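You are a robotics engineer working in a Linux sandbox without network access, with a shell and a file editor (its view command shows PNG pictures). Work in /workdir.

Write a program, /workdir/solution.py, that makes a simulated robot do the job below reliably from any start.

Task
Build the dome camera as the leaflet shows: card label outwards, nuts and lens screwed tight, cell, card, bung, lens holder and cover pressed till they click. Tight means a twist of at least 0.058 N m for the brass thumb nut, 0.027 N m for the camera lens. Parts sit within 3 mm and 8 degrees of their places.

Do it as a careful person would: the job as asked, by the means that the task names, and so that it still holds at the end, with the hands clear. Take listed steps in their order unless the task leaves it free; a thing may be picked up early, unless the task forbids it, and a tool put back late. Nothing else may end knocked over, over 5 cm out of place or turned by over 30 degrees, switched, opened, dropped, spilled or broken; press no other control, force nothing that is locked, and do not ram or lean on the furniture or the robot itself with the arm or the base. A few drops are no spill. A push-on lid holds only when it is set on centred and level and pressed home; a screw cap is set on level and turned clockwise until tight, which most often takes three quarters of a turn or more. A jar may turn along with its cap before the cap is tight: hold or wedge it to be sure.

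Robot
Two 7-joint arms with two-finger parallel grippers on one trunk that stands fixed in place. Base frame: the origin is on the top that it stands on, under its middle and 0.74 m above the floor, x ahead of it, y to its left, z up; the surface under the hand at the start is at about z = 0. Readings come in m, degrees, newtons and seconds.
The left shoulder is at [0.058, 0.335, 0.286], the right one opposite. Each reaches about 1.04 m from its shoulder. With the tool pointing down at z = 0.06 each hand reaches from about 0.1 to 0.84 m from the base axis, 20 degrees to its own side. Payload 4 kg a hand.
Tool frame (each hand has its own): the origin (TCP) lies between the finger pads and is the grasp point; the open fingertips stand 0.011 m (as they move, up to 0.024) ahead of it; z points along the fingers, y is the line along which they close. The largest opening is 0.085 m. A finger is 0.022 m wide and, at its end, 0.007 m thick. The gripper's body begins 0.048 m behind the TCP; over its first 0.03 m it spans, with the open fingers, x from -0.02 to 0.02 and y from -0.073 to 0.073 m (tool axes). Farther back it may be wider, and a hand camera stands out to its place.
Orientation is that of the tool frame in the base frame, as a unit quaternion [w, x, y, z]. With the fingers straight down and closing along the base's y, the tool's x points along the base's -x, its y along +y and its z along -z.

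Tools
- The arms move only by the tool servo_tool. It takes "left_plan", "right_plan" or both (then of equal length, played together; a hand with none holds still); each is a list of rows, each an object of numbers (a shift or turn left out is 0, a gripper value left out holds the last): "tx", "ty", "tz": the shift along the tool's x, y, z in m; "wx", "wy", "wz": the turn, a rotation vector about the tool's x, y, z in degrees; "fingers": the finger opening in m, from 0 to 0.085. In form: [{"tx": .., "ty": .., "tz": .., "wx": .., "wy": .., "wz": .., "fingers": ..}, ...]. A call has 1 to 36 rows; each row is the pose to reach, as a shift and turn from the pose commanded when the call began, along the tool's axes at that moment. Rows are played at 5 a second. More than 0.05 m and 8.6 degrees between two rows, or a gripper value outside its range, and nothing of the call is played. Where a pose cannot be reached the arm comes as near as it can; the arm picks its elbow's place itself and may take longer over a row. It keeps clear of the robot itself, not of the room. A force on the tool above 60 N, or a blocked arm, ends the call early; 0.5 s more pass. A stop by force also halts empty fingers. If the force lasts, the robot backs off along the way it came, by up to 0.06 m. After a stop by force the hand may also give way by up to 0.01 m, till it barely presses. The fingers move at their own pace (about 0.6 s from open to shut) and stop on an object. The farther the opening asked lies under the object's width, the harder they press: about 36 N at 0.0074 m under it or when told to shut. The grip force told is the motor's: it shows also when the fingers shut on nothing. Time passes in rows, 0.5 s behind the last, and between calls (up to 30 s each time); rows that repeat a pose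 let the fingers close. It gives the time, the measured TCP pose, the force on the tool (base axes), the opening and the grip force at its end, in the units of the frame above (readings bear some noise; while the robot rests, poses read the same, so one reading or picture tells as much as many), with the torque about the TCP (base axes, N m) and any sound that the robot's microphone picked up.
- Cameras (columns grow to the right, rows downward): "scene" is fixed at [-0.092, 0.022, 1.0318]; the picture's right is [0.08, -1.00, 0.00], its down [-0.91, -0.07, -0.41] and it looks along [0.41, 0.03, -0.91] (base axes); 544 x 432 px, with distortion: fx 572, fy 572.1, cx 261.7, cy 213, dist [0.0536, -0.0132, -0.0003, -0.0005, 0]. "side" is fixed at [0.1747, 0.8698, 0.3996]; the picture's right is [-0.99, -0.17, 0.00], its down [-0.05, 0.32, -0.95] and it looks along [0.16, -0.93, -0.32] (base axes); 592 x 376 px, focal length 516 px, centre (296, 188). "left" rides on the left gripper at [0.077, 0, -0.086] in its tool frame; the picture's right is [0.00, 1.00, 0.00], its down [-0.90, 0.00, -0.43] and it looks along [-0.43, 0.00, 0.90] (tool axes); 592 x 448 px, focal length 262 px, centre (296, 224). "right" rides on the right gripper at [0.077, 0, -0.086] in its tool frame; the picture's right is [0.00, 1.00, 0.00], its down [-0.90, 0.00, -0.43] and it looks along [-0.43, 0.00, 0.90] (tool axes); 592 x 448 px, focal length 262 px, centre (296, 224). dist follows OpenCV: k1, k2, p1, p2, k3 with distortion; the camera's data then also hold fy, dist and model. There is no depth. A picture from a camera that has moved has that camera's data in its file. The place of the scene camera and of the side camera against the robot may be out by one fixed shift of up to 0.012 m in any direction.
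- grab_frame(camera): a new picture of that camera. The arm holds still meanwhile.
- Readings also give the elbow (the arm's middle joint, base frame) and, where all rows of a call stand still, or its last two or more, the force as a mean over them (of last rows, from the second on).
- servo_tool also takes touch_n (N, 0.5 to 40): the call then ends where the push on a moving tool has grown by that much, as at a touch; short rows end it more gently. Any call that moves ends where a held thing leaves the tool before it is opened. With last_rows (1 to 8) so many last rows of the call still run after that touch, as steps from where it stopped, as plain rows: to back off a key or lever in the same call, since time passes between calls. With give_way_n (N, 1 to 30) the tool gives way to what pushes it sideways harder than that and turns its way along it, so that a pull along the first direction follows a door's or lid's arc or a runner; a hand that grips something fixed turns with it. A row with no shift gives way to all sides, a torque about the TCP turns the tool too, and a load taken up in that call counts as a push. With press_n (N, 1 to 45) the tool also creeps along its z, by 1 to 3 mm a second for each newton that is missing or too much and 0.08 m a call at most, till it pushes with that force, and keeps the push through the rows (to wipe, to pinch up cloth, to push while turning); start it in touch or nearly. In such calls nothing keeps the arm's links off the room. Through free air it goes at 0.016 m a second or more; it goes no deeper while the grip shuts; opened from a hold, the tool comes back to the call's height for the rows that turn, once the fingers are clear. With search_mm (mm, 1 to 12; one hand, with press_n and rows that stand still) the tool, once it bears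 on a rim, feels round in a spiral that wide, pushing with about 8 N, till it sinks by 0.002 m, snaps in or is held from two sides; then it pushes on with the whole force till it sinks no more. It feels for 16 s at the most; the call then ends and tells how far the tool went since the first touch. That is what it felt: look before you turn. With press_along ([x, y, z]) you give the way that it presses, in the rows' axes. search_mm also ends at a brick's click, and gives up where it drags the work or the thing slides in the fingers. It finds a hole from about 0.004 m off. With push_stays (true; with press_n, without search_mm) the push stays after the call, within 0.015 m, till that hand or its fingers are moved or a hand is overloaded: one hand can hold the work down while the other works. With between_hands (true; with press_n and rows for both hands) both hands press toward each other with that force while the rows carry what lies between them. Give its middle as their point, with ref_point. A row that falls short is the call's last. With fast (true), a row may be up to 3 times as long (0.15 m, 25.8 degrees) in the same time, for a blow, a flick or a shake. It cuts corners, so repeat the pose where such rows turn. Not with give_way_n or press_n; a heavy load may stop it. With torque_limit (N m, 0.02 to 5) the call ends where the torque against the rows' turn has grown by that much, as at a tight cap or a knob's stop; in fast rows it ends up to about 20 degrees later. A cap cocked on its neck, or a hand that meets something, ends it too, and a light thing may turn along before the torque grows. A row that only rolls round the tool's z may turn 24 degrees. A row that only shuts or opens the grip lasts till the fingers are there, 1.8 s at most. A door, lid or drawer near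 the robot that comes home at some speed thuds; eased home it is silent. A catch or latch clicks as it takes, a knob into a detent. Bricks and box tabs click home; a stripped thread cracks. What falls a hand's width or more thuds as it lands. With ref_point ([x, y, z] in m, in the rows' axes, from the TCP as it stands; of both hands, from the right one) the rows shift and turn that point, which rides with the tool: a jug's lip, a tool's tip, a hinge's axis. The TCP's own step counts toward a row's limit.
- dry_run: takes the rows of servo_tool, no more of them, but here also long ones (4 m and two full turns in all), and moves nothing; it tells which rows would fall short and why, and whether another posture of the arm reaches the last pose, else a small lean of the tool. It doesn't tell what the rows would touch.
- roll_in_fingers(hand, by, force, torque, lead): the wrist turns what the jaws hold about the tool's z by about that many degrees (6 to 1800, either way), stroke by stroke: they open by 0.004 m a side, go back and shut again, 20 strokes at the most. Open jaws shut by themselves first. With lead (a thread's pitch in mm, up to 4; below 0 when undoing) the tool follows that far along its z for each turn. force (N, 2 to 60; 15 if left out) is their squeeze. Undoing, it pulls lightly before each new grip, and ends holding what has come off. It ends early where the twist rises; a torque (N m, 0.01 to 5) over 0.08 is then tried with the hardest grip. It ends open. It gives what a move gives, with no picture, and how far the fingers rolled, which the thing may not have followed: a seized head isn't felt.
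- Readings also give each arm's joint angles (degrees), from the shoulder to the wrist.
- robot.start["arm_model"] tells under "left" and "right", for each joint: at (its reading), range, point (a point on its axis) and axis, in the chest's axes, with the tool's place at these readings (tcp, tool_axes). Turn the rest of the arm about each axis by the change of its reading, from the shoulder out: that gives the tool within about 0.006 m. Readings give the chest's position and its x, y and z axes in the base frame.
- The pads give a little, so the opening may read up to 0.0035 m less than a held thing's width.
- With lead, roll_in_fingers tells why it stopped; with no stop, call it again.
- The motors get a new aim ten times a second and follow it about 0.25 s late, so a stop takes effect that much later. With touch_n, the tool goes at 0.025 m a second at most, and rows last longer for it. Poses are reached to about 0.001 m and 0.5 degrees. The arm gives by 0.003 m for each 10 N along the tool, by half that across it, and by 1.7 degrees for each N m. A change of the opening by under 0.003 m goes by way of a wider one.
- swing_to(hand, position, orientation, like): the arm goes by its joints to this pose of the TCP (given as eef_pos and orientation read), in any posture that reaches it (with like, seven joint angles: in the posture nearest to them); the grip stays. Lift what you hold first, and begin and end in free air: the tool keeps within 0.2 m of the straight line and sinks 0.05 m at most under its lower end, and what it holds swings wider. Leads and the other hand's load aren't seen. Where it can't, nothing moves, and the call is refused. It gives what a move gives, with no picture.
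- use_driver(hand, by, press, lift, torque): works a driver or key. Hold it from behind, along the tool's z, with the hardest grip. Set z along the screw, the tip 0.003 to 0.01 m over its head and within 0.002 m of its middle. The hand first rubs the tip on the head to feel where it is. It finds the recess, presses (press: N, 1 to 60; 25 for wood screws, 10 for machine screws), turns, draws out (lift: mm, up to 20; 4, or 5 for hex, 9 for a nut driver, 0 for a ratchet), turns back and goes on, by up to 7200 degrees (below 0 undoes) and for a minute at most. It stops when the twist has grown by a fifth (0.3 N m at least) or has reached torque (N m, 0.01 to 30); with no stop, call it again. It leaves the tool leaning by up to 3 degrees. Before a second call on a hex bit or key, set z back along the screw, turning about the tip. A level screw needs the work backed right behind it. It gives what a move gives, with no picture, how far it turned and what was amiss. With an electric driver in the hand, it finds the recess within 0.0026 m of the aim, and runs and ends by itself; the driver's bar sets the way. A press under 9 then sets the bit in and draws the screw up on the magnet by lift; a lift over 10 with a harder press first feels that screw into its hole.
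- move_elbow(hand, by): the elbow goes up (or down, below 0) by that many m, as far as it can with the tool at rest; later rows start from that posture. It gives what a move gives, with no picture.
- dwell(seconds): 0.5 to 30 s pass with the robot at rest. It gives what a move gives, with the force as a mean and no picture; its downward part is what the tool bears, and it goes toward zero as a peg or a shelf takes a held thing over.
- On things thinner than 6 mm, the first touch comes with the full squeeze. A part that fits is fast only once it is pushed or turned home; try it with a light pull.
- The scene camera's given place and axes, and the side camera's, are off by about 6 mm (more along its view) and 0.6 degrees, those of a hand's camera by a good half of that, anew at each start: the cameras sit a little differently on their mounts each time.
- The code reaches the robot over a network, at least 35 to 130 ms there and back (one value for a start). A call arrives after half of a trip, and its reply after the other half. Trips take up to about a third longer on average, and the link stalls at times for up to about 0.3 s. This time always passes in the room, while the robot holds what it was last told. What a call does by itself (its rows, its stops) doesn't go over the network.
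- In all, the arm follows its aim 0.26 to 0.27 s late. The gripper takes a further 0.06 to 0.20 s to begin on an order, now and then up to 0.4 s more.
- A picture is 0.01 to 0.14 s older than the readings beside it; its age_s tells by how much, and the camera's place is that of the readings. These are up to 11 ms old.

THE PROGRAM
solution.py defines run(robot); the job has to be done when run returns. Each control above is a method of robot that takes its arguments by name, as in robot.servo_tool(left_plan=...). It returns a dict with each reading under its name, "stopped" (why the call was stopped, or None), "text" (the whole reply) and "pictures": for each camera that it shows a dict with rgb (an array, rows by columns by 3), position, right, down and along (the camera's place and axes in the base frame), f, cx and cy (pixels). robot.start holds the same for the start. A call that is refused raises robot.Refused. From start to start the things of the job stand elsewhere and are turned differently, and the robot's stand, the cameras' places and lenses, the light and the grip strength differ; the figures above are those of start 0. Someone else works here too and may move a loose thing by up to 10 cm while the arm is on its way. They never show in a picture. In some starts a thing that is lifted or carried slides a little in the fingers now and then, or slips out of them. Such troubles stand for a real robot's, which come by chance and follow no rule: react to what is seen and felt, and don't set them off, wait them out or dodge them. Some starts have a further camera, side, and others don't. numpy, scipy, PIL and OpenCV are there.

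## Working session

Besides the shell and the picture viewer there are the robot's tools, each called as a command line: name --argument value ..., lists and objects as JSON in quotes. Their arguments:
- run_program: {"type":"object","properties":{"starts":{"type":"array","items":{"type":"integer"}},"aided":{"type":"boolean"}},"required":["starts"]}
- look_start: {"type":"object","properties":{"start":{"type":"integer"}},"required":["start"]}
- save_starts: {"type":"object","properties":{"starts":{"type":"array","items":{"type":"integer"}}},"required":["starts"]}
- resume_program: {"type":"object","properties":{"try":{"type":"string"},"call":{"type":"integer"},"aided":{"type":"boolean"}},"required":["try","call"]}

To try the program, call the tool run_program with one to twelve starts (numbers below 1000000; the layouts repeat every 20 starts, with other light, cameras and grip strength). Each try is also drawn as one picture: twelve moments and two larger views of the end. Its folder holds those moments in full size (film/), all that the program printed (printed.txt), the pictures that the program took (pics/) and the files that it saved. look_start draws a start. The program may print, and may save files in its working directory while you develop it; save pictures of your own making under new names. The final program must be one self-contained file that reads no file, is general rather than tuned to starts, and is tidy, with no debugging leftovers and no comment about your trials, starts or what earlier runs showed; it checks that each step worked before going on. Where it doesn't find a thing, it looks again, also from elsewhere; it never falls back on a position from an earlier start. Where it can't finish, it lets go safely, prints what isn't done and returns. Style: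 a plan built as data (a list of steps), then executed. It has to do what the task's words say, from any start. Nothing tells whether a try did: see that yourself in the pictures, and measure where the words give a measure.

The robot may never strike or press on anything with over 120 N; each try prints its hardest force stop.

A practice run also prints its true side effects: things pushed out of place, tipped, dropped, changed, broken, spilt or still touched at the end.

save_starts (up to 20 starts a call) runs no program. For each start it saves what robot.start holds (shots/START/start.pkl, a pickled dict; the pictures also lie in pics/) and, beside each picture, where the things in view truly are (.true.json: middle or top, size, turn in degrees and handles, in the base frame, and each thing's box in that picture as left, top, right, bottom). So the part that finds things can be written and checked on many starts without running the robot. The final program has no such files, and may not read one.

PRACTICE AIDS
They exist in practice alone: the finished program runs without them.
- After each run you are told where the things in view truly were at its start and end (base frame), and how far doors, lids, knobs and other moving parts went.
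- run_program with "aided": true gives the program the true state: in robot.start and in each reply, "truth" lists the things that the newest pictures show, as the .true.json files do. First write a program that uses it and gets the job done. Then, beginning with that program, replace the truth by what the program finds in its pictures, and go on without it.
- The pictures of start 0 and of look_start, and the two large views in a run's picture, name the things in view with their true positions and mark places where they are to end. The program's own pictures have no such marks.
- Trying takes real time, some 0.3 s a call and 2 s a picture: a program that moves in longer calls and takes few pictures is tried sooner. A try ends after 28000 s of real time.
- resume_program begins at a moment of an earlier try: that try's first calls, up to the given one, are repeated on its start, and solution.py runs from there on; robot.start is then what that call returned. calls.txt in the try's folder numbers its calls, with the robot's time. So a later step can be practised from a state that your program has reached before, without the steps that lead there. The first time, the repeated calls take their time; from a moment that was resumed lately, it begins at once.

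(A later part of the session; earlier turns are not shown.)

```bash
cd /workdir && wc -l src/*.py dev/*.py && cat src/a_geometry.py
```

```text
  130 src/a_geometry.py
  275 src/b_arm.py
  115 src/c_kit.py
  216 src/d_vision.py
   63 src/e_bench.py
   16 dev/cv0.py
   22 dev/ds.py
   18 dev/e1.py
   36 dev/e2.py
   35 dev/e3.py
   48 dev/e4.py
   94 dev/e5.py
   14 dev/e6.py
   23 dev/f1.py
   51 dev/fit0.py
   16 dev/g1.py
   12 dev/g2.py
   81 dev/lib0.py
   14 dev/mont.py
   35 dev/rec.py
   14 dev/t1.py
   26 dev/t2.py
   11 dev/t3.py
   15 dev/t4.py
   10 dev/t5.py
   28 dev/vx.py
 1418 total
"""Builds the dome camera with two arms, guided by the hand cameras and by touch.

Lengths are in metres and angles in degrees; tables of sizes are written in millimetres.
"""
from dataclasses import dataclass, field, replace
from functools import lru_cache
from itertools import product

import cv2
import numpy as np
from scipy.optimize import least_squares
from scipy.spatial.transform import Rotation

MM = 0.001
X, Y, Z = np.eye(3)


class Trouble(Exception):
    """A move, a look or a fit did not work out."""


# ---------------------------------------------------------------- geometry

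def mm(*values):
    return np.array(values, float) * MM


def unit(vector):
    return vector / np.maximum(np.linalg.norm(vector, axis=-1, keepdims=True), 1e-12)


def wrap(angle, period=360):
    return (angle + period / 2) % period - period / 2


def turn(rotvec):
    return cv2.Rodrigues(np.radians(np.asarray(rotvec, float)))[0]


def rotvec_of(matrix):
    return Rotation.from_matrix(matrix).as_rotvec(degrees=True)


def heading(vector):
    return np.degrees(np.arctan2(vector[1], vector[0]))


def tool_axes(yaw, lean=0):
    """Fingers down. At yaw 0 the camera is on the robot's side; a lean above 0 lowers the camera."""
    return turn(Z * yaw) @ turn(-Y * lean) @ np.diag([-1.0, 1.0, -1.0])


@dataclass
class Pose:
    at: np.ndarray
    axes: np.ndarray = field(default_factory=lambda: np.eye(3))

    def __matmul__(self, other):
        return Pose(self.place(other.at), self.axes @ other.axes)

    def place(self, points):
        return points @ self.axes.T + self.at

    def local(self, points):
        return (points - self.at) @ self.axes

    def inverse(self):
        return Pose(-self.at @ self.axes, self.axes.T)

    def shifted(self, shift):
        return Pose(self.at + shift, self.axes)

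    def backed(self, distance):
        return self.shifted(-self.axes[:, 2] * distance)

    @property
    def yaw(self):
        return heading(self.axes[:, 1]) - 90

    @property
    def tilt(self):
        return np.degrees(np.arccos(np.clip(self.axes[2, 2], -1, 1)))


@dataclass
class Solid:
    """A box or a cylinder about its pose, given by half sizes. A cylinder may have a bore."""
    pose: Pose
    half: np.ndarray
    round: bool = False
    paint: str = ""
    bore: float = 0.0

    def distance(self, points):
        offset = np.abs(self.pose.local(points))
        over = offset - self.half
        if self.round:
            radius = np.hypot(offset[:, 0], offset[:, 1])
            over = np.c_[np.maximum(radius - self.half[0], self.bore - radius if self.bore else -1), over[:, 2]]
        return np.linalg.norm(np.maximum(over, 0), axis=1) + np.minimum(over.max(axis=1), 0)

    def moved(self, pose):
        return replace(self, pose=pose @ self.pose)

    def corners(self):
        around = circle(12)[:, :2] if self.round else product((-1, 1), (-1, 1))
        return self.pose.place(np.array([(x, y, z) for x, y in around for z in (-1, 1)]) * self.half)


def circle(count):
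    angles = np.arange(count) * 2 * np.pi / count
    return np.c_[np.cos(angles), np.sin(angles), np.zeros(count)]


def block(xs, ys, zs, paint=""):
    ends = np.sort(mm(xs, ys, zs))
    return Solid(Pose(ends.mean(axis=1)), np.ptp(ends, axis=1) / 2, False, paint)


def post(x, y, radius, zs, paint="", bore=0):
    return Solid(Pose(mm(x, y, np.mean(zs))), mm(radius, radius, np.ptp(zs) / 2), True, paint, bore * MM)


def clearance(solids, points, radii=0.0):
    """The least gap between the solids and balls about the points, up to 0.05 m."""
    middle = points.mean(axis=0)
    spread = np.linalg.norm(points - middle, axis=1).max() + np.max(radii) + 0.05
    near = [s for s in solids if np.linalg.norm(s.pose.at - middle) - np.linalg.norm(s.half) < spread]
    return min([0.05] + [(s.distance(points) - radii).min() for s in near])
```

```bash
cd /workdir && cat src/b_arm.py
```

```text
# ---------------------------------------------------------------- the arms

WIDE = 0.085
TRAVEL_Z = 0.17
PARK_Z = 0.52
ROW_KEYS = ("tx", "ty", "tz", "wx", "wy", "wz")
TRUNK = [post(0, 0, 55, (0, 110)), block((-90, 80), (-32, 32), (70, 110)), block((-250, 25), (-25, 25), (100, 900))]


def tip_reach(opening):
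    """How far the fingertips stand ahead of the TCP."""
    return np.sqrt(0.0575 ** 2 - (opening / 2 - 0.0055) ** 2) - 0.033


def hand_blocks(opening):
    """The pads, their backs, the linkage, the body and the cameras, in the tool frame."""
    gap, tip = opening / 2 / MM, tip_reach(opening) / MM
    finger = [((-11, 11), (gap, gap + 7), (tip - 38, tip)), ((-8, 8), (gap + 7, gap + 13.5), (tip - 38, tip - 6)),
              ((-16, 16), (gap + 1, gap + 30), (tip - 56, tip - 38)),
              ((-20, 20), (gap, max(gap + 31, 67)), (-95, tip - 56))]
    blocks = [block(xs, np.multiply(ys, side), zs) for xs, ys, zs in finger for side in (1, -1)]
    return blocks + [block((-20, 20), (-42, 42), (-80, -48)), block((-39, 39), (-42, 42), (-150, -90)),
                     block((-56, -20), (-16, 16), (-122, -77)), block((62, 91), (-16, 16), (-120, -80)),
                     block((40, 102), (-16, 16), (-120, -100)), block((30, 90), (-46, 46), (-190, -130))]


@lru_cache(maxsize=None)
def _hand_points(opening_mm):
    points = []
    for index, solid in enumerate(hand_blocks(opening_mm * MM)):
        counts = np.ceil(solid.half * 2 / (0.004 if index < 4 else 0.012)).astype(int) + 1
        grid = np.array(list(product(*(np.linspace(-1, 1, n) for n in counts))))
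        points.append(solid.pose.place(grid[np.abs(grid).max(axis=1) == 1] * solid.half))
    return np.vstack(points)


def hand_points(opening):
    return _hand_points(round(opening / MM))


def between(start, goal, pivot=None, long_way=False):
    """Poses from start to goal, a row apart: straight, or on an arc about the pivot."""
    spin = wrap(goal.yaw - start.yaw)
    if long_way:
        spin -= np.copysign(360, spin)
    rest = rotvec_of((turn(Z * spin) @ start.axes).T @ goal.axes)
    pivot, sweep = (start.at, 0) if pivot is None else (pivot, wrap(heading(goal.at - pivot) - heading(start.at - pivot)))
    first, last = start.at - pivot, turn(-Z * sweep) @ (goal.at - pivot)
    arc = np.radians(sweep) * max(np.hypot(*first[:2]), np.hypot(*last[:2]))
    count = int(max(np.hypot(np.linalg.norm(last - first), arc) / 0.044, np.hypot(spin, np.linalg.norm(rest)) / 7.8)) + 1
    return [Pose(pivot + turn(Z * sweep * s) @ (first + (last - first) * s), turn(Z * spin * s) @ start.axes @ turn(rest * s))
            for s in np.linspace(0, 1, count + 1)[1:]]


class Link:
    """The line to the robot; it keeps the newest readings."""

    def __init__(self, robot):
        self.robot = robot
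        self.reading = robot.start

    def call(self, control, **arguments):
        try:
            reply = getattr(self.robot, control)(**arguments)
        except self.robot.Refused as refusal:
            raise Trouble(f"{control} was refused: {refusal}") from refusal
        if "left_eef_pos" in reply:
            self.reading = reply
        return reply


class Arm:
    """One arm: its readings, its kinematics and its moves."""

    def __init__(self, link, name, obstacles):
        self.link, self.name, self.obstacles = link, name, obstacles
        self.side = 1 if name == "left" else -1
        self.other, self.splay, self.aim = None, 0, self.pose
        start = link.robot.start
        model, chest = start["arm_model"][name], Pose(np.array(start["chest position"]), np.array(start["chest axes"]).T)
        self.zero, self.limits = np.array(model["at"]), np.array(model["range"])
        self.pivots, self.hinges = chest.place(np.array(model["point"])), unit(np.array(model["axis"]) @ chest.axes.T)
        self.tool = chest @ Pose(np.array(model["tcp"]), turn(rotvec_of(np.array(model["tool_axes"]).T)))
        self.shoulder = np.r_[self.pivots[0][:2], self.pivots[1][2]]

    def read(self, what):
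        return np.array(self.link.reading[f"{self.name}_{what}"], float)

    @property
    def pose(self):
        return Pose(self.read("eef_pos"), Rotation.from_quat(np.roll(self.read("orientation"), -1)).as_matrix())

    @property
    def joints(self):
        return self.read("joint angles")

    @property
    def opening(self):
        return float(self.read("opening"))

    def forward(self, joints):
        """The tool's pose, and each joint's place and axis."""
        axes, at, pivots, hinges = np.eye(3), np.zeros(3), [], []
        for pivot, hinge, angle in zip(self.pivots, self.hinges, joints - self.zero):
            pivots.append(axes @ pivot + at)
            hinges.append(axes @ hinge)
            axes = axes @ turn(hinge * angle)
            at = pivots[-1] - axes @ pivot
        return Pose(at, axes) @ self.tool, np.array(pivots), np.array(hinges)

    def solve(self, goal, joints, held=None):
        """The nearest joint angles that reach the goal, as the servo finds them, or None."""
        for _ in range(30):
            tool, pivots, hinges = self.forward(joints)
            error = np.r_[goal.at - tool.at, cv2.Rodrigues(goal.axes @ tool.axes.T)[0].ravel()]
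            if np.abs(error).max() < 5e-4:
                return joints
            jacobian = np.vstack([np.cross(hinges, tool.at - pivots).T, hinges.T])
            if held is not None:
                jacobian[:, held] = 0
            step = jacobian.T @ np.linalg.solve(jacobian @ jacobian.T + 1e-5 * np.eye(6), error)
            joints = joints + np.degrees(step) * min(1, 0.5 / np.abs(step).max())
        return None

    def slack(self, joints):
        return np.minimum(joints - self.limits[:, 0], self.limits[:, 1] - joints)

    def balls(self, joints):
        """The links, from the foot to the wrist, as a chain of balls."""
        tool, pivots, _ = self.forward(joints)
        chain = [(pivots[0] - Z * 0.11, pivots[1], 0.05), (pivots[1], pivots[3], 0.058), (pivots[3], pivots[5], 0.052),
                 (pivots[5], tool.backed(0.13).at, 0.048)]
        return (np.vstack([np.linspace(a, b, 12) for a, b, _ in chain]), np.repeat([r for _, _, r in chain], 12))

    def body(self):
        """This arm as it stands, as an obstacle for the other."""
        return ([Solid(Pose(centre), np.full(3, radius), True) for centre, radius in zip(*self.balls(self.joints))][::2]
                + [solid.moved(self.pose) for solid in hand_blocks(self.opening)])

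    def fits(self, joints, solids, opening, room=0.008):
        """Whether this posture is off the joints' stops and clear of the solids and of the arm's own foot."""
        if joints is None or self.slack(joints).min() < 2.5:
            return False
        centres, radii = self.balls(joints)
        hand = self.forward(joints)[0].place(hand_points(opening)[::3])
        foot = [post(*self.shoulder[:2] / MM, 52, (0, 340))]
        return (clearance(solids, centres[14:], radii[14:]) > room and clearance(solids + foot, hand) > room
                and clearance(foot, centres[36:], radii[36:]) > room)

    def follow(self, joints, path, solids, opening, room=0.008):
        """The posture in which the servo would end this path, or None if it would not get through."""
        for pose in path:
            joints = self.solve(pose, joints)
            if not self.fits(joints, solids, opening, room):
                return None
        return joints

    def postures(self, goal):
        """Postures that reach the goal, the one with the elbow straight above the arm first."""
        azimuth = heading(goal.backed(0.31).at - self.shoulder)
        roll = -self.side * wrap(goal.yaw - azimuth - 180)
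        for swivel in (0, 30, -30, 60, -60):
            joints = self.solve(goal, np.array([-self.side * azimuth + 0.7 * swivel, 25, swivel, 100, 0, 60, roll]), held=2)
            if joints is not None:
                yield wrap(joints)

    def servo(self, path, fingers=None, **options):
        """One call through these poses. Its rows count from the pose last commanded, the aim."""
        back, rows = self.aim.inverse(), []
        for pose in path:
            step = back @ pose
            rows.append(dict(zip(ROW_KEYS, np.r_[step.at, rotvec_of(step.axes)].tolist())))
            if fingers is not None:
                rows[-1]["fingers"] = float(fingers)
        reply = self.link.call("servo_tool", **{f"{self.name}_plan": rows}, **options)
        astray = np.linalg.norm(self.pose.at - path[-1].at) > 0.005
        self.aim = self.pose if reply["stopped"] or astray or "press_n" in options else path[-1]
        return reply

    def play(self, path, fingers=None):
        """Through these poses in free air."""
        while path:
            turns = [np.linalg.norm(rotvec_of(self.aim.axes.T @ pose.axes)) for pose in path[:36]]
            count = next((i for i, angle in enumerate(turns) if angle > 160), len(turns))
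            reply = self.servo(path[:count], fingers)
            if reply["stopped"] or np.linalg.norm(self.pose.at - path[count - 1].at) > 0.008:
                raise Trouble(f"the {self.name} arm did not get through: {reply['stopped'] or 'it fell short'}")
            path = path[count:]

    def move(self, goal, fingers=None):
        self.play(between(self.aim, goal), fingers)

    def settle(self, goal, within=0.0006):
        """Goes to a pose in free air and corrects it till it reads right."""
        self.move(goal)
        for _ in range(3):
            error = self.pose.inverse() @ goal
            tilt = rotvec_of(error.axes)
            if np.hypot(*error.at[:2]) < within and abs(error.at[2]) < 2 * within and np.abs(tilt).max() < 0.7:
                break
            self.move(self.aim @ Pose(0.7 * error.at, turn(0.7 * tilt * (np.abs(tilt) > 0.4))))
        self.aim = goal

    def rest(self, seconds=0.5):
        return self.link.call("dwell", seconds=seconds)

    def grip(self, opening):
        return self.servo([self.aim] * 2, opening)

    def raised(self, pose, height):
        return pose.shifted(Z * max(0, height - pose.at[2]))

    def route(self, goal, solids, opening, height, onward=()):
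        """A servo path up, across and down to the goal that leaves a good posture for going onward, or None."""
        start = self.aim
        near = np.linalg.norm((goal.at - start.at)[:2]) < 0.05
        for level in ([max(start.at[2], goal.at[2])] if near else []) + [height]:
            top, over = self.raised(start, level), self.raised(goal, level)
            for long_way in (False, True):
                path = between(top, over, self.shoulder, long_way)
                path = (between(start, top) if top.at[2] > start.at[2] + 0.002 else []) + path
                path += between(over, goal) if over.at[2] > goal.at[2] + 0.002 else []
                joints = self.follow(self.joints, path, solids, opening, 0.004)
                if joints is not None and abs(joints[2]) < 75 and self.follow(joints, onward, [], opening, 0) is not None:
                    return path
        return None

    def posture_for(self, goal, solids, opening, onward=()):
        """A posture at the goal from which the onward path can be followed, or None."""
        return next((joints for joints in self.postures(goal) if self.slack(joints).min() > 5
                     and self.fits(joints, solids, opening) and self.follow(joints, onward, [], opening, 0) is not None), None)

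    def swing(self, goal, solids, opening, onward):
        """Goes by the joints into a fresh posture at the goal, by way of the parking pose if need be."""
        joints = self.posture_for(goal, solids, opening, onward)
        if joints is None:
            raise Trouble(f"the {self.name} arm has no posture for that place")
        parked = next(self.postures(self.parking(0)))
        for stops in ([joints], [np.r_[parked[:6], self.joints[6]], joints]):
            legs = zip([self.joints] + stops, stops)
            if all(self.fits(q, solids, opening, 0.002) for a, b in legs for q in np.linspace(a, b, 16)[2:]):
                for stop in stops:
                    pose = self.forward(stop)[0]
                    reply = self.link.call("swing_to", hand=self.name, position=pose.at.tolist(), like=stop.tolist(),
                                           orientation=np.roll(Rotation.from_matrix(pose.axes).as_quat(), 1).tolist())
                    self.rest()
                    self.aim = self.pose
                    if reply["stopped"]:
                        raise Trouble(f"the {self.name} arm was stopped: {reply['stopped']}")
                return
        raise Trouble(f"the {self.name} arm has no clear way to that place")

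    def travel(self, goal, fingers=None, height=TRAVEL_Z, onward=()):
        """Goes to a pose in free air, over everything that stands on the table."""
        opening = self.opening if fingers is None else max(fingers, self.opening)
        solids = self.obstacles() + self.other.body()
        path = self.route(goal, solids, opening, height, onward)
        if path is None:
            self.move(self.raised(self.aim, height + 0.03), fingers)
            over = self.raised(goal, height + 0.03)
            self.swing(over, solids, opening, between(over, goal) + list(onward))
            path = between(self.aim, goal)
        self.play(path, fingers)

    def parking(self, roll):
        """A pose high up and out to the side, with the wrist rolled by that much."""
        azimuth = self.side * self.splay
        return Pose(self.shoulder * [1, 1, 0] + turn(Z * azimuth) @ [0.28, 0, PARK_Z], tool_axes(azimuth + 180 - self.side * roll))

    def park(self):
        """Goes out of the other arm's way."""
        goal = self.parking(np.clip(self.joints[6], -140, 140))
        if np.linalg.norm(self.pose.at - goal.at) > 0.03:
            self.travel(goal, height=TRAVEL_Z + 0.05)
```

```bash
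cd /workdir && cat src/c_kit.py src/e_bench.py
```

```text
# ---------------------------------------------------------------- the kit

MAT_Z = 0.008
STUDS = ((-20, -20), (-20, 20), (21, 0))

# Each paint's log brightness against the mat and its log red and log blue over green, then their spreads.
PAINTS = {
    "white": ((0.30, 0.03, -0.06), (0.35, 0.06, 0.08)),
    "metal": ((0.00, 0.04, -0.04), (0.55, 0.09, 0.13)),
    "grey": ((-0.25, -0.01, 0.05), (0.28, 0.05, 0.06)),
    "slate": ((-0.47, -0.01, 0.04), (0.28, 0.06, 0.07)),
    "black": ((-0.80, 0.00, 0.02), (0.42, 0.10, 0.10)),
    "glass": ((-0.55, -0.08, 0.30), (0.45, 0.10, 0.16)),
    "purple": ((0.00, 0.24, 0.46), (0.40, 0.11, 0.17)),
    "orange": ((0.30, 0.56, -0.50), (0.35, 0.11, 0.25)),
    "brass": ((0.00, 0.20, -0.75), (0.50, 0.11, 0.27)),
    "yellow": ((0.15, 0.16, -0.70), (0.45, 0.10, 0.25)),
    "red": ((-0.05, 0.90, -0.04), (0.35, 0.32, 0.12)),
    "blue": ((0.00, -0.18, 0.42), (0.40, 0.14, 0.20)),
    "green": ((-0.10, -0.45, -0.35), (0.40, 0.22, 0.20)),
}


def trace(piece):
    """Points on a piece's edges with the edges' directions; the piece lies left of its top edges."""
    points, ways = [], []
    if piece.round:
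        for radius, sense in [(piece.half[0], 1)] + [(piece.bore, -1)] * (piece.bore > 0):
            spokes = circle(int(np.clip(radius / MM * 3, 10, 60)))
            points += [spokes * radius + Z * end * piece.half[2] for end in (1, -1)]
            ways += [np.cross(Z, spokes) * sense] * 2
    else:
        for way, side, up in ((X, Y, Z), (Y, -X, Z), (Z, X, Y)):
            count = int(min(np.abs(piece.half @ way) / MM * 0.8, 12))
            steps = (np.arange(count)[:, None] + 0.5) / max(count, 1) * 2 - 1
            for across, end in product((1, -1), (1, -1)):
                points.append((steps * way + across * side + end * up) * piece.half)
                ways.append(np.tile(-across * way, (count, 1)))
    return piece.pose.place(np.vstack(points)), np.vstack(ways) @ piece.pose.axes.T


def coat(piece):
    """Points spread over a piece's faces, with their normals."""
    if piece.round:
        count = int(np.clip(piece.half[0] / MM * 1.6, 6, 30))
        radii = [(piece.half[0] + piece.bore) / 2] if piece.bore else [piece.half[0] * 0.3, piece.half[0] * 0.7]
        faces = [(circle(count) * radius + Z * end * piece.half[2], Z * end) for radius in radii for end in (1, -1)]
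        levels = [level for level in (-0.55, 0, 0.55) if piece.half[2] > (0.004 if level else 0.002)]
        faces += [(circle(count) * piece.half[0] + Z * level * piece.half[2], circle(count)) for level in levels]
    else:
        grid = np.array(list(product((-0.6, 0, 0.6), (-0.6, 0, 0.6), (1,))))
        faces = [(np.roll(grid * [1, 1, end], axis, 1) * piece.half, np.roll(Z * end, axis))
                 for axis in range(3) for end in (1, -1) if np.roll(piece.half, -axis)[:2].min() > 0.001]
    return (piece.pose.place(np.vstack([points for points, _ in faces] + [np.empty((0, 3))])),
            np.vstack([np.broadcast_to(normal, points.shape) for points, normal in faces] + [np.empty((0, 3))]))


class Kind:
    """A kind of part: its pieces about the middle of its foot, and how many the kit holds."""

    def __init__(self, name, pieces, count=1):
        self.name, self.pieces, self.count = name, pieces, count
        corners = np.vstack([piece.corners() for piece in pieces])
        self.height, self.radius = corners[:, 2].max(), np.abs(corners[:, :2]).max()
        self.round = all(piece.round for piece in pieces)
        traces, coats = [trace(piece) for piece in pieces], [coat(piece) for piece in pieces]
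        self.edges, self.ways = (np.vstack(column) for column in zip(*traces))
        self.bright = np.concatenate([(points[:, 2] > piece.corners()[:, 2].max() - 1e-6) & (piece.paint == "white")
                                      for piece, (points, _) in zip(pieces, traces)])
        self.skin, self.normals = (np.vstack(column) for column in zip(*coats))
        self.paints = np.repeat([PAINTS[piece.paint] for piece in pieces], [len(points) for points, _ in coats], axis=0)


@dataclass(eq=False)
class Part:
    kind: Kind
    pose: Pose
    score: float = 0.0

    @property
    def middle(self):
        return self.pose.place(Z * self.kind.height / 2)

    def solids(self):
        return [piece.moved(self.pose) for piece in self.kind.pieces]


def board(paint, *fittings):
    return [block((-28, 28), (-28, 28), (0, 1.6), paint), *fittings] + [post(x, y, 2.5, (1.6, 1.61), "black") for x, y in STUDS]


BASE = Kind("base", [post(0, 0, 62.2, (14, 22.6), "white", 60.2), post(6, -45.3, 9.7, (14, 23.6), "black", 7.6),
                     post(6, 45.3, 9.1, (14, 23.6), "white", 7.1), post(45.2, -22.2, 10, (14, 23.6), "white", 6.2),
                     block((-49.5, -43.7), (-14.4, 14.4), (14, 28.9), "metal")]
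            + [post(x, y, 4.4, (14, 20.2), "white") for x, y in STUDS] + [post(x, y, 1.9, (20.2, 43), "metal") for x, y in STUDS])
CELL = Kind("cell", [post(0, 0, 7, (0, 25), "purple"), post(0, 0, 5.5, (25, 25.3), "metal")])
CAPSULE = Kind("capsule", [post(0, 0, 6.5, (0, 24), "orange")])
BUNG = Kind("bung", [post(0, 0, 5.6, (0, 9), "grey"), post(0, 0, 9.3, (9, 19), "grey")])
CARD = Kind("card", [block((-1.05, 1.05), (-12, 12), (0, 32), "blue"), block((-1.15, -1.05), (-9, 9), (14, 29), "white")])
BLUE_BOARD = Kind("blue board", board("blue", block((-7, 7), (-9, 9), (1.6, 11), "yellow"),
                                      block((-23, -17), (-6, 6), (1.6, 2.6), "slate")))
SPACER = Kind("spacer", [post(0, 0, 6, (0, 12), "white", 2.3)], 3)
GREEN_BOARD = Kind("green board", board("green", block((-25, -20), (-8, 8), (1.6, 4.6), "white"),
                                        *(block(xs, ys, (1.6, 5.6), "black") for edge in ((10.5, 12), (-12, -10.5))
                                          for xs, ys in ((edge, (-12, 12)), ((-12, 12), edge)))))
NUT = Kind("nut", [post(0, 0, 6.75, (0, 10), "brass", 2.2)], 3)
HOLDER = Kind("lens holder", [block((-10, 10), (-10, 10), (0, 10), "black"), post(0, 0, 8.6, (10, 20), "black", 6.3)])
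RING = Kind("lamp ring", [post(0, 0, 25, (0, 4), "red", 9.5)])
LENS = Kind("lens", [post(0, 0, 5.8, (0, 7), "black"), post(0, 0, 9.9, (7, 20.5), "black"),
                     post(0, 0, 8.6, (20.5, 21), "metal", 7), post(0, 0, 7, (20.5, 20.9), "glass")])
COLLAR = Kind("collar", [post(0, 0, 15.5, (0, 18), "slate", 11)])
COVER = Kind("cover", [post(0, 0, 66, (0, 35), "white"), post(0, 0, 27, (50, 70), "slate")])
SCATTERED = (CELL, CAPSULE, BUNG, SPACER, NUT, HOLDER, LENS, COLLAR)


# ---------------------------------------------------------------- the work place

MAT = block((-115, 185), (-380, 380), (0, MAT_Z / MM))
TABLE = block((-900, 900), (-900, 900), (-50, 0))
WALLS = [block((-600, 600), (-900, -610), (0, 1500)), block((395, 900), (-900, 900), (0, 1500))]
LEAFLET = block((0, 100), (-225, 235), (0, 310)).moved(Pose(mm(197, 0, 0), turn(Y * 30)))
STANDS = ([post(0, 0, 66, (8, 14)), block((62, 84), (-20, 20), (8, 18)), post(8, -200, 10, (8, 20)), post(-65, 305, 10, (8, 20)),
           post(10, -135, 8, (8, 24)), block((-69, -61), (235, 265), (8, 20))]
          + [block((66, 78), (-10, 10), (8, 16)).moved(Pose(np.zeros(3), turn(Z * yaw))) for yaw in (45, 135, 225, 315)]
          + [block((-5, 35), (y - 20, y + 20), (8, 17)) for y in (165, 265)])
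CAMERA_AT = mm(77, 0, -86)
HOMES = {CARD: (-65, 250, 8.3), BLUE_BOARD: (15, 165, 17.3), GREEN_BOARD: (15, 265, 17.3), RING: (10, -135, 17.3)}


class Bench:
    """What is known of the work place. The kit's board, its stands and the room are placed from the base."""

    def __init__(self):
        self.base = None
        self.loose, self.fitted = [], []

    def about_base(self, solids):
        return [solid.moved(Pose(self.base.pose.at)) for solid in solids] if self.base else []

    def tall(self):
        """What an arm may run into on its way."""
        covers = [solid for part in self.loose + self.fitted if part.kind is COVER for solid in part.solids()]
        return TRUNK + self.about_base(WALLS + [LEAFLET]) + covers

    def built(self):
        return [solid for part in self.fitted for solid in part.solids()]

    def everything(self, but=None):
        """What the fingers may run into."""
        parts = [part for part in [self.base] + self.loose + self.fitted if part is not but]
        return (TRUNK + self.about_base([TABLE, MAT, LEAFLET] + WALLS + STANDS)
                + [solid for part in parts for solid in part.solids()])

    def floor(self, point):
        """The height of the mat or the table there."""
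        return MAT_Z if self.about_base([MAT])[0].distance(np.array([[*point[:2], 0.004]]))[0] < 0 else 0.0


class Hand(Arm):
    """An arm with its camera."""

    def __init__(self, link, name, bench):
        super().__init__(link, name, bench.tall)
        self.camera = Camera()

    def aimed(self, point, distance, yaw, lean=0):
        """The pose that has the point in the middle of the picture."""
        axes = tool_axes(yaw, lean)
        return Pose(point - axes @ (np.array([-0.43, 0, 0.903]) * distance + CAMERA_AT), axes)

    def look(self):
        self.rest()
        picture = self.link.call("grab_frame", camera=self.name)["pictures"][self.name]
        hiding = [solid.moved(self.pose) for solid in hand_blocks(self.opening)[:9]]
        hiding += self.body()[:14] + self.other.body() + TRUNK
        return View(dict(picture, position=self.pose.place(CAMERA_AT)), self.camera, hiding)
```

```bash
cd /workdir && cat src/d_vision.py
```

```text
# ---------------------------------------------------------------- seeing

RAY_STEPS = np.r_[0.2, 0.6:6:0.9, 7:40:2.5] * MM


def unhidden(pieces, points, eye):
    """Which of the points the eye sees past the pieces."""
    rays = (points[:, None] + unit(eye - points)[:, None] * RAY_STEPS[:, None]).reshape(-1, 3)
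    inside = np.any([piece.distance(rays) < -0.00005 for piece in pieces], axis=0)
    return ~inside.reshape(-1, len(RAY_STEPS)).any(axis=1)


def outline(kind, eye, covering=()):
    """The edges that an eye in the part's frame sees: points, directions, and which have a bright face to their left."""
    points, ways = [kind.edges], [kind.ways]
    for piece in kind.pieces:
        count = int(piece.half[2] / MM * 0.8)
        toward = (eye - piece.pose.at) * [1, 1, 0]
        if piece.round and count and np.linalg.norm(toward) > 1.5 * piece.half[0]:
            angle = np.degrees(np.arccos(piece.half[0] / np.linalg.norm(toward)))
            levels = ((np.arange(count)[:, None] + 0.5) / count * 2 - 1) * Z * piece.half[2]
            points += [piece.pose.at + turn(Z * side * angle) @ unit(toward) * piece.half[0] + levels for side in (1, -1)]
            ways += [np.tile(Z, (count, 1))] * 2
    points, ways = np.vstack(points), np.vstack(ways)
    seen = unhidden(kind.pieces + list(covering), points, eye)
    return points[seen], ways[seen], np.r_[kind.bright, np.zeros(len(points) - len(kind.bright), bool)][seen]


def lookup(image, pixels, smooth=cv2.INTER_LINEAR):
    return cv2.remap(image, np.ascontiguousarray(pixels, np.float32), None, smooth, borderMode=cv2.BORDER_CONSTANT)


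class Camera:
    """What is learnt about a hand camera: how it sits on its mount, and its colour cast."""

    def __init__(self):
        self.offset = Pose(np.zeros(3))
        self.cast = None


class View:
    """One picture, with the solids that hide some of it."""

    def __init__(self, picture, camera, hiding):
        self.camera, self.focus = camera, picture["f"]
        self.centre = np.array([picture["cx"], picture["cy"]]) - 0.5
        self.mount = Pose(np.array(picture["position"]), np.array([picture[key] for key in ("right", "down", "along")]).T)
        rgb = picture["rgb"].astype(np.float32)
        self.free = np.zeros(rgb.shape[:2], np.float32)
        self.free[3:-3, 3:-3] = 1
        for solid in hiding:
            self.hide(solid)
        self.tones = cv2.GaussianBlur(np.sqrt(rgb + 8), (0, 0), 0.7)
        self.grain = self.edge_field()
        self.colours = self.colour_field(cv2.GaussianBlur(rgb, (0, 0), 0.7))

    @property
    def pose(self):
        return self.mount @ self.camera.offset

    def pixels(self, local):
        return local[..., :2] / np.maximum(local[..., 2:], 0.005) * self.focus + self.centre

    def project(self, points):
        return self.pixels(self.pose.local(points))

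    def hide(self, solid):
        corners = self.pose.local(solid.corners())
        points = np.linspace(corners[:, None], corners[None], 6).reshape(-1, 3)
        pixels = self.pixels(points[points[:, 2] > 0.012])
        if len(pixels):
            cv2.fillConvexPoly(self.free, cv2.convexHull(pixels.round().astype(np.int32)), 0)

    def edge_field(self):
        """The edges' directions as doubled angles, of length near 1 where an edge is clear."""
        across, down = (cv2.Sobel(self.tones, -1, *order, ksize=3, scale=0.125) for order in ((1, 0), (0, 1)))
        xx, yy, xy = ((a * b).mean(axis=2) for a, b in ((across, across), (down, down), (across, down)))
        return np.dstack([yy - xx, -2 * xy]) / (xx + yy + 0.15 ** 2)[..., None]

    def colour_field(self, rgb):
        """Colours as in PAINTS. The mat is grey, and the table is about as blue as the mat."""
        if self.camera.cast is None:
            seen = rgb[self.free > 0]
            plain = seen[(np.ptp(seen, axis=1) < 0.3 * seen[:, 1]) & (seen[:, 1] > np.median(seen[:, 1]))]
            self.camera.cast = np.median(plain / plain[:, 1:2], axis=0)
        logs = np.log(rgb / self.camera.cast + 8)
        blue = np.clip(rgb[::2, ::2, 2] / self.camera.cast[2], 0, 255).astype(np.uint8)
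        known = self.free[::2, ::2]
        filling = cv2.GaussianBlur(blue * known, (0, 0), 8) / (cv2.GaussianBlur(known, (0, 0), 8) + 1e-6)
        light = cv2.medianBlur(np.where(known > 0, blue, filling).astype(np.uint8), 45)
        light = np.log(cv2.resize(light, rgb.shape[1::-1]) + np.float32(8))
        return np.dstack([logs.max(axis=2) - light, logs[..., 0] - logs[..., 1], logs[..., 2] - logs[..., 1]])

    def directions(self, points, ways):
        return unit(self.project(points + ways * 1e-4) - self.project(points))

    def match(self, part, shifts, covering=()):
        """For each shift of the part: how well its edges and its colours fit, and how much of it is in the picture."""
        kind, back = part.kind, part.pose.inverse()
        eye, covering = back.place(self.pose.at), [solid.moved(back) for solid in covering]
        points, ways, _ = outline(kind, eye, covering)
        facing = np.flatnonzero(np.sum(unit(eye - kind.skin) * kind.normals, axis=1) > 0.25)
        facing = facing[unhidden(kind.pieces + covering, kind.skin[facing], eye)]
        if not len(points) or not len(facing):
            return np.zeros((3, len(shifts)))
        points, ways = part.pose.place(points), ways @ part.pose.axes.T
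        x, y = self.directions(points, ways).T
        pixels = self.project(points + shifts[:, None])
        free = lookup(self.free, pixels)
        edges = np.sum(lookup(self.grain, pixels) * np.c_[x * x - y * y, 2 * x * y], axis=2)
        pixels = self.project(part.pose.place(kind.skin[facing]) + shifts[:, None])
        shade = np.outer(0.6 * (np.clip(kind.normals[facing] @ part.pose.axes[2], 0, 1) - 1), X)
        misfit = np.sum(((lookup(self.colours, pixels) - kind.paints[facing, 0] - shade) / kind.paints[facing, 1]) ** 2, axis=2)
        shown = lookup(self.free, pixels)
        return np.array([(edges * free).sum(axis=1) / (free.sum(axis=1) + 1),
                         (shown / (1 + (misfit / 4) ** 2)).sum(axis=1) / (shown.sum(axis=1) + 1), free.mean(axis=1)])

    def find_edges(self, part, reach, covering=()):
        """The part's edge points, each with the picture's nearest edge across it: normal, place along it and weight."""
        back = part.pose.inverse()
        local, ways, bright = outline(part.kind, back.place(self.pose.at), [solid.moved(back) for solid in covering])
        points = part.pose.place(local)
        pixels = self.project(points)
        normals = self.directions(points, ways @ part.pose.axes.T) @ np.array([[0, -1], [1, 0]])
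        steps = np.arange(-reach - 1, reach + 1.01, 0.25)
        tones = lookup(self.tones, pixels[:, None] + steps[:, None] * normals[:, None], cv2.INTER_CUBIC)
        rise, steps = tones[:, 4:] - tones[:, :-4], steps[2:-2]
        strength = np.where((bright & (part.pose.tilt < 40))[:, None], rise.mean(axis=2), np.sqrt((rise ** 2).mean(axis=2)))
        before, here, after = strength[:, :-2], strength[:, 1:-1], strength[:, 2:]
        peaks = np.where((here >= before) & (here >= after), np.maximum(here, 0), 0)
        best = np.arange(len(points)), (np.sqrt(peaks) * np.exp(-0.5 * (steps[1:-1] / reach) ** 2)).argmax(axis=1)
        finer = np.clip(0.5 * (before - after) / np.minimum(before - 2 * here + after, -1e-6), -0.5, 0.5)
        found = np.sum(pixels * normals, axis=1) + steps[1:-1][best[1]] + 0.25 * finer[best]
        return local, normals, found, np.clip(peaks[best] / 0.4, 0, 1) * (lookup(self.free, pixels[None])[0] > 0.99)


def nudged(part, change, axes=np.eye(3)):
    """The part shifted (mm) and turned about its middle, both in the given axes."""
    spin = turn(axes @ change[3:])
    return Part(part.kind, Pose(part.middle + axes @ change[:3] * MM + spin @ (part.pose.at - part.middle), spin @ part.pose.axes))


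def align(views, part, spread, axes=np.eye(3), reaches=(3, 2, 1.5), covering=(), camera=None):
    """Moves the part, by about the spread at most, till its outline lies on the pictures' edges.

    If a camera is given, its place on its mount is fitted as well.
    """
    spread = np.r_[spread, [3, 3, 3, 0.4, 0.4, 0.4] if camera else []]
    loose = spread > 0
    first = camera.offset if camera else None

    def attempt(values):
        change = np.zeros(len(spread))
        change[loose] = values * spread[loose]
        if camera:
            camera.offset = first @ Pose(change[6:9] * MM, turn(change[9:]))
        return nudged(part, change[:6], axes)

    def misses(values, found):
        pose = attempt(values).pose
        return np.concatenate([(np.sum(view.project(pose.place(points)) * normals, axis=1) - places) * weights
                               for view, (points, normals, places, weights) in zip(views, found)] + [0.3 * values])

    values = np.zeros(loose.sum())
    for reach in reaches:
        found = [view.find_edges(attempt(values), reach, covering) for view in views]
        values = least_squares(misses, values, args=(found,), loss="cauchy", f_scale=reach / 3, max_nfev=8, xtol=1e-3).x
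    return attempt(values)


def rate(views, part, shifts=np.zeros((1, 3)), covering=()):
    """How well the part, at each shift, agrees with the views that show it: from 0 to 1."""
    edges, colours, shown = np.stack([view.match(part, shifts, covering) for view in views], axis=1)
    weights = np.clip(shown * 2 - 0.7, 0, 1)
    return (np.maximum(edges, 0) * colours * weights).sum(axis=0) / np.maximum(weights.sum(axis=0), 0.7)


def spots(reach, step):
    steps = np.arange(-round(reach / step), round(reach / step) + 1) * step
    return np.array(list(product(steps, steps, [0])))


def best_shift(views, part, shifts, covering=()):
    scores = rate(views, part, shifts, covering)
    return Part(part.kind, part.pose.shifted(shifts[scores.argmax()]), scores.max())


def find_base(views):
    """The base, wherever it stands in front of the robot."""
    tiles = product(np.arange(0.2, 0.45, 0.1), np.arange(-0.3, 0.35, 0.1))
    base = max((best_shift(views, Part(BASE, Pose(np.array([x, y, 0]))), spots(0.05, 0.0025)) for x, y in tiles),
               key=lambda part: part.score)
    return best_shift(views, base, spots(0.003, 0.001))


def calibrate(views, camera, base):
    """Fits the camera's place on its mount together with the base's pose."""
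    trials = []
    for depth in np.arange(-12, 13, 3) * MM:
        camera.offset = Pose(Z * depth)
        seen = [best_shift([view], base, spots(0.012, 0.0012)) for view in views]
        trials.append((sum(part.score for part in seen), depth, [view.project(part.middle) for view, part in zip(views, seen)]))
    _, depth, pixels = max(trials, key=lambda trial: trial[0])

    def misses(values):
        camera.offset = Pose(np.r_[values[:2] * MM, depth])
        return np.ravel([view.project(base.middle + mm(*values[2:], 0)) - pixel for view, pixel in zip(views, pixels)])

    values = least_squares(misses, np.zeros(4), loss="soft_l1").x
    camera.offset, base = Pose(np.r_[values[:2] * MM, depth]), nudged(base, np.r_[values[2:], 0, 0, 0, 0])
    for spread, reaches in (((1, 1, 0, 0, 0, 0), (3, 3, 2)), ((1, 1, 0, 0, 0, 0.3), (2, 1.5, 1.5))):
        base = align(views, base, spread, reaches=reaches, camera=camera)
    base.score = rate(views, base)[0]
    return base
```

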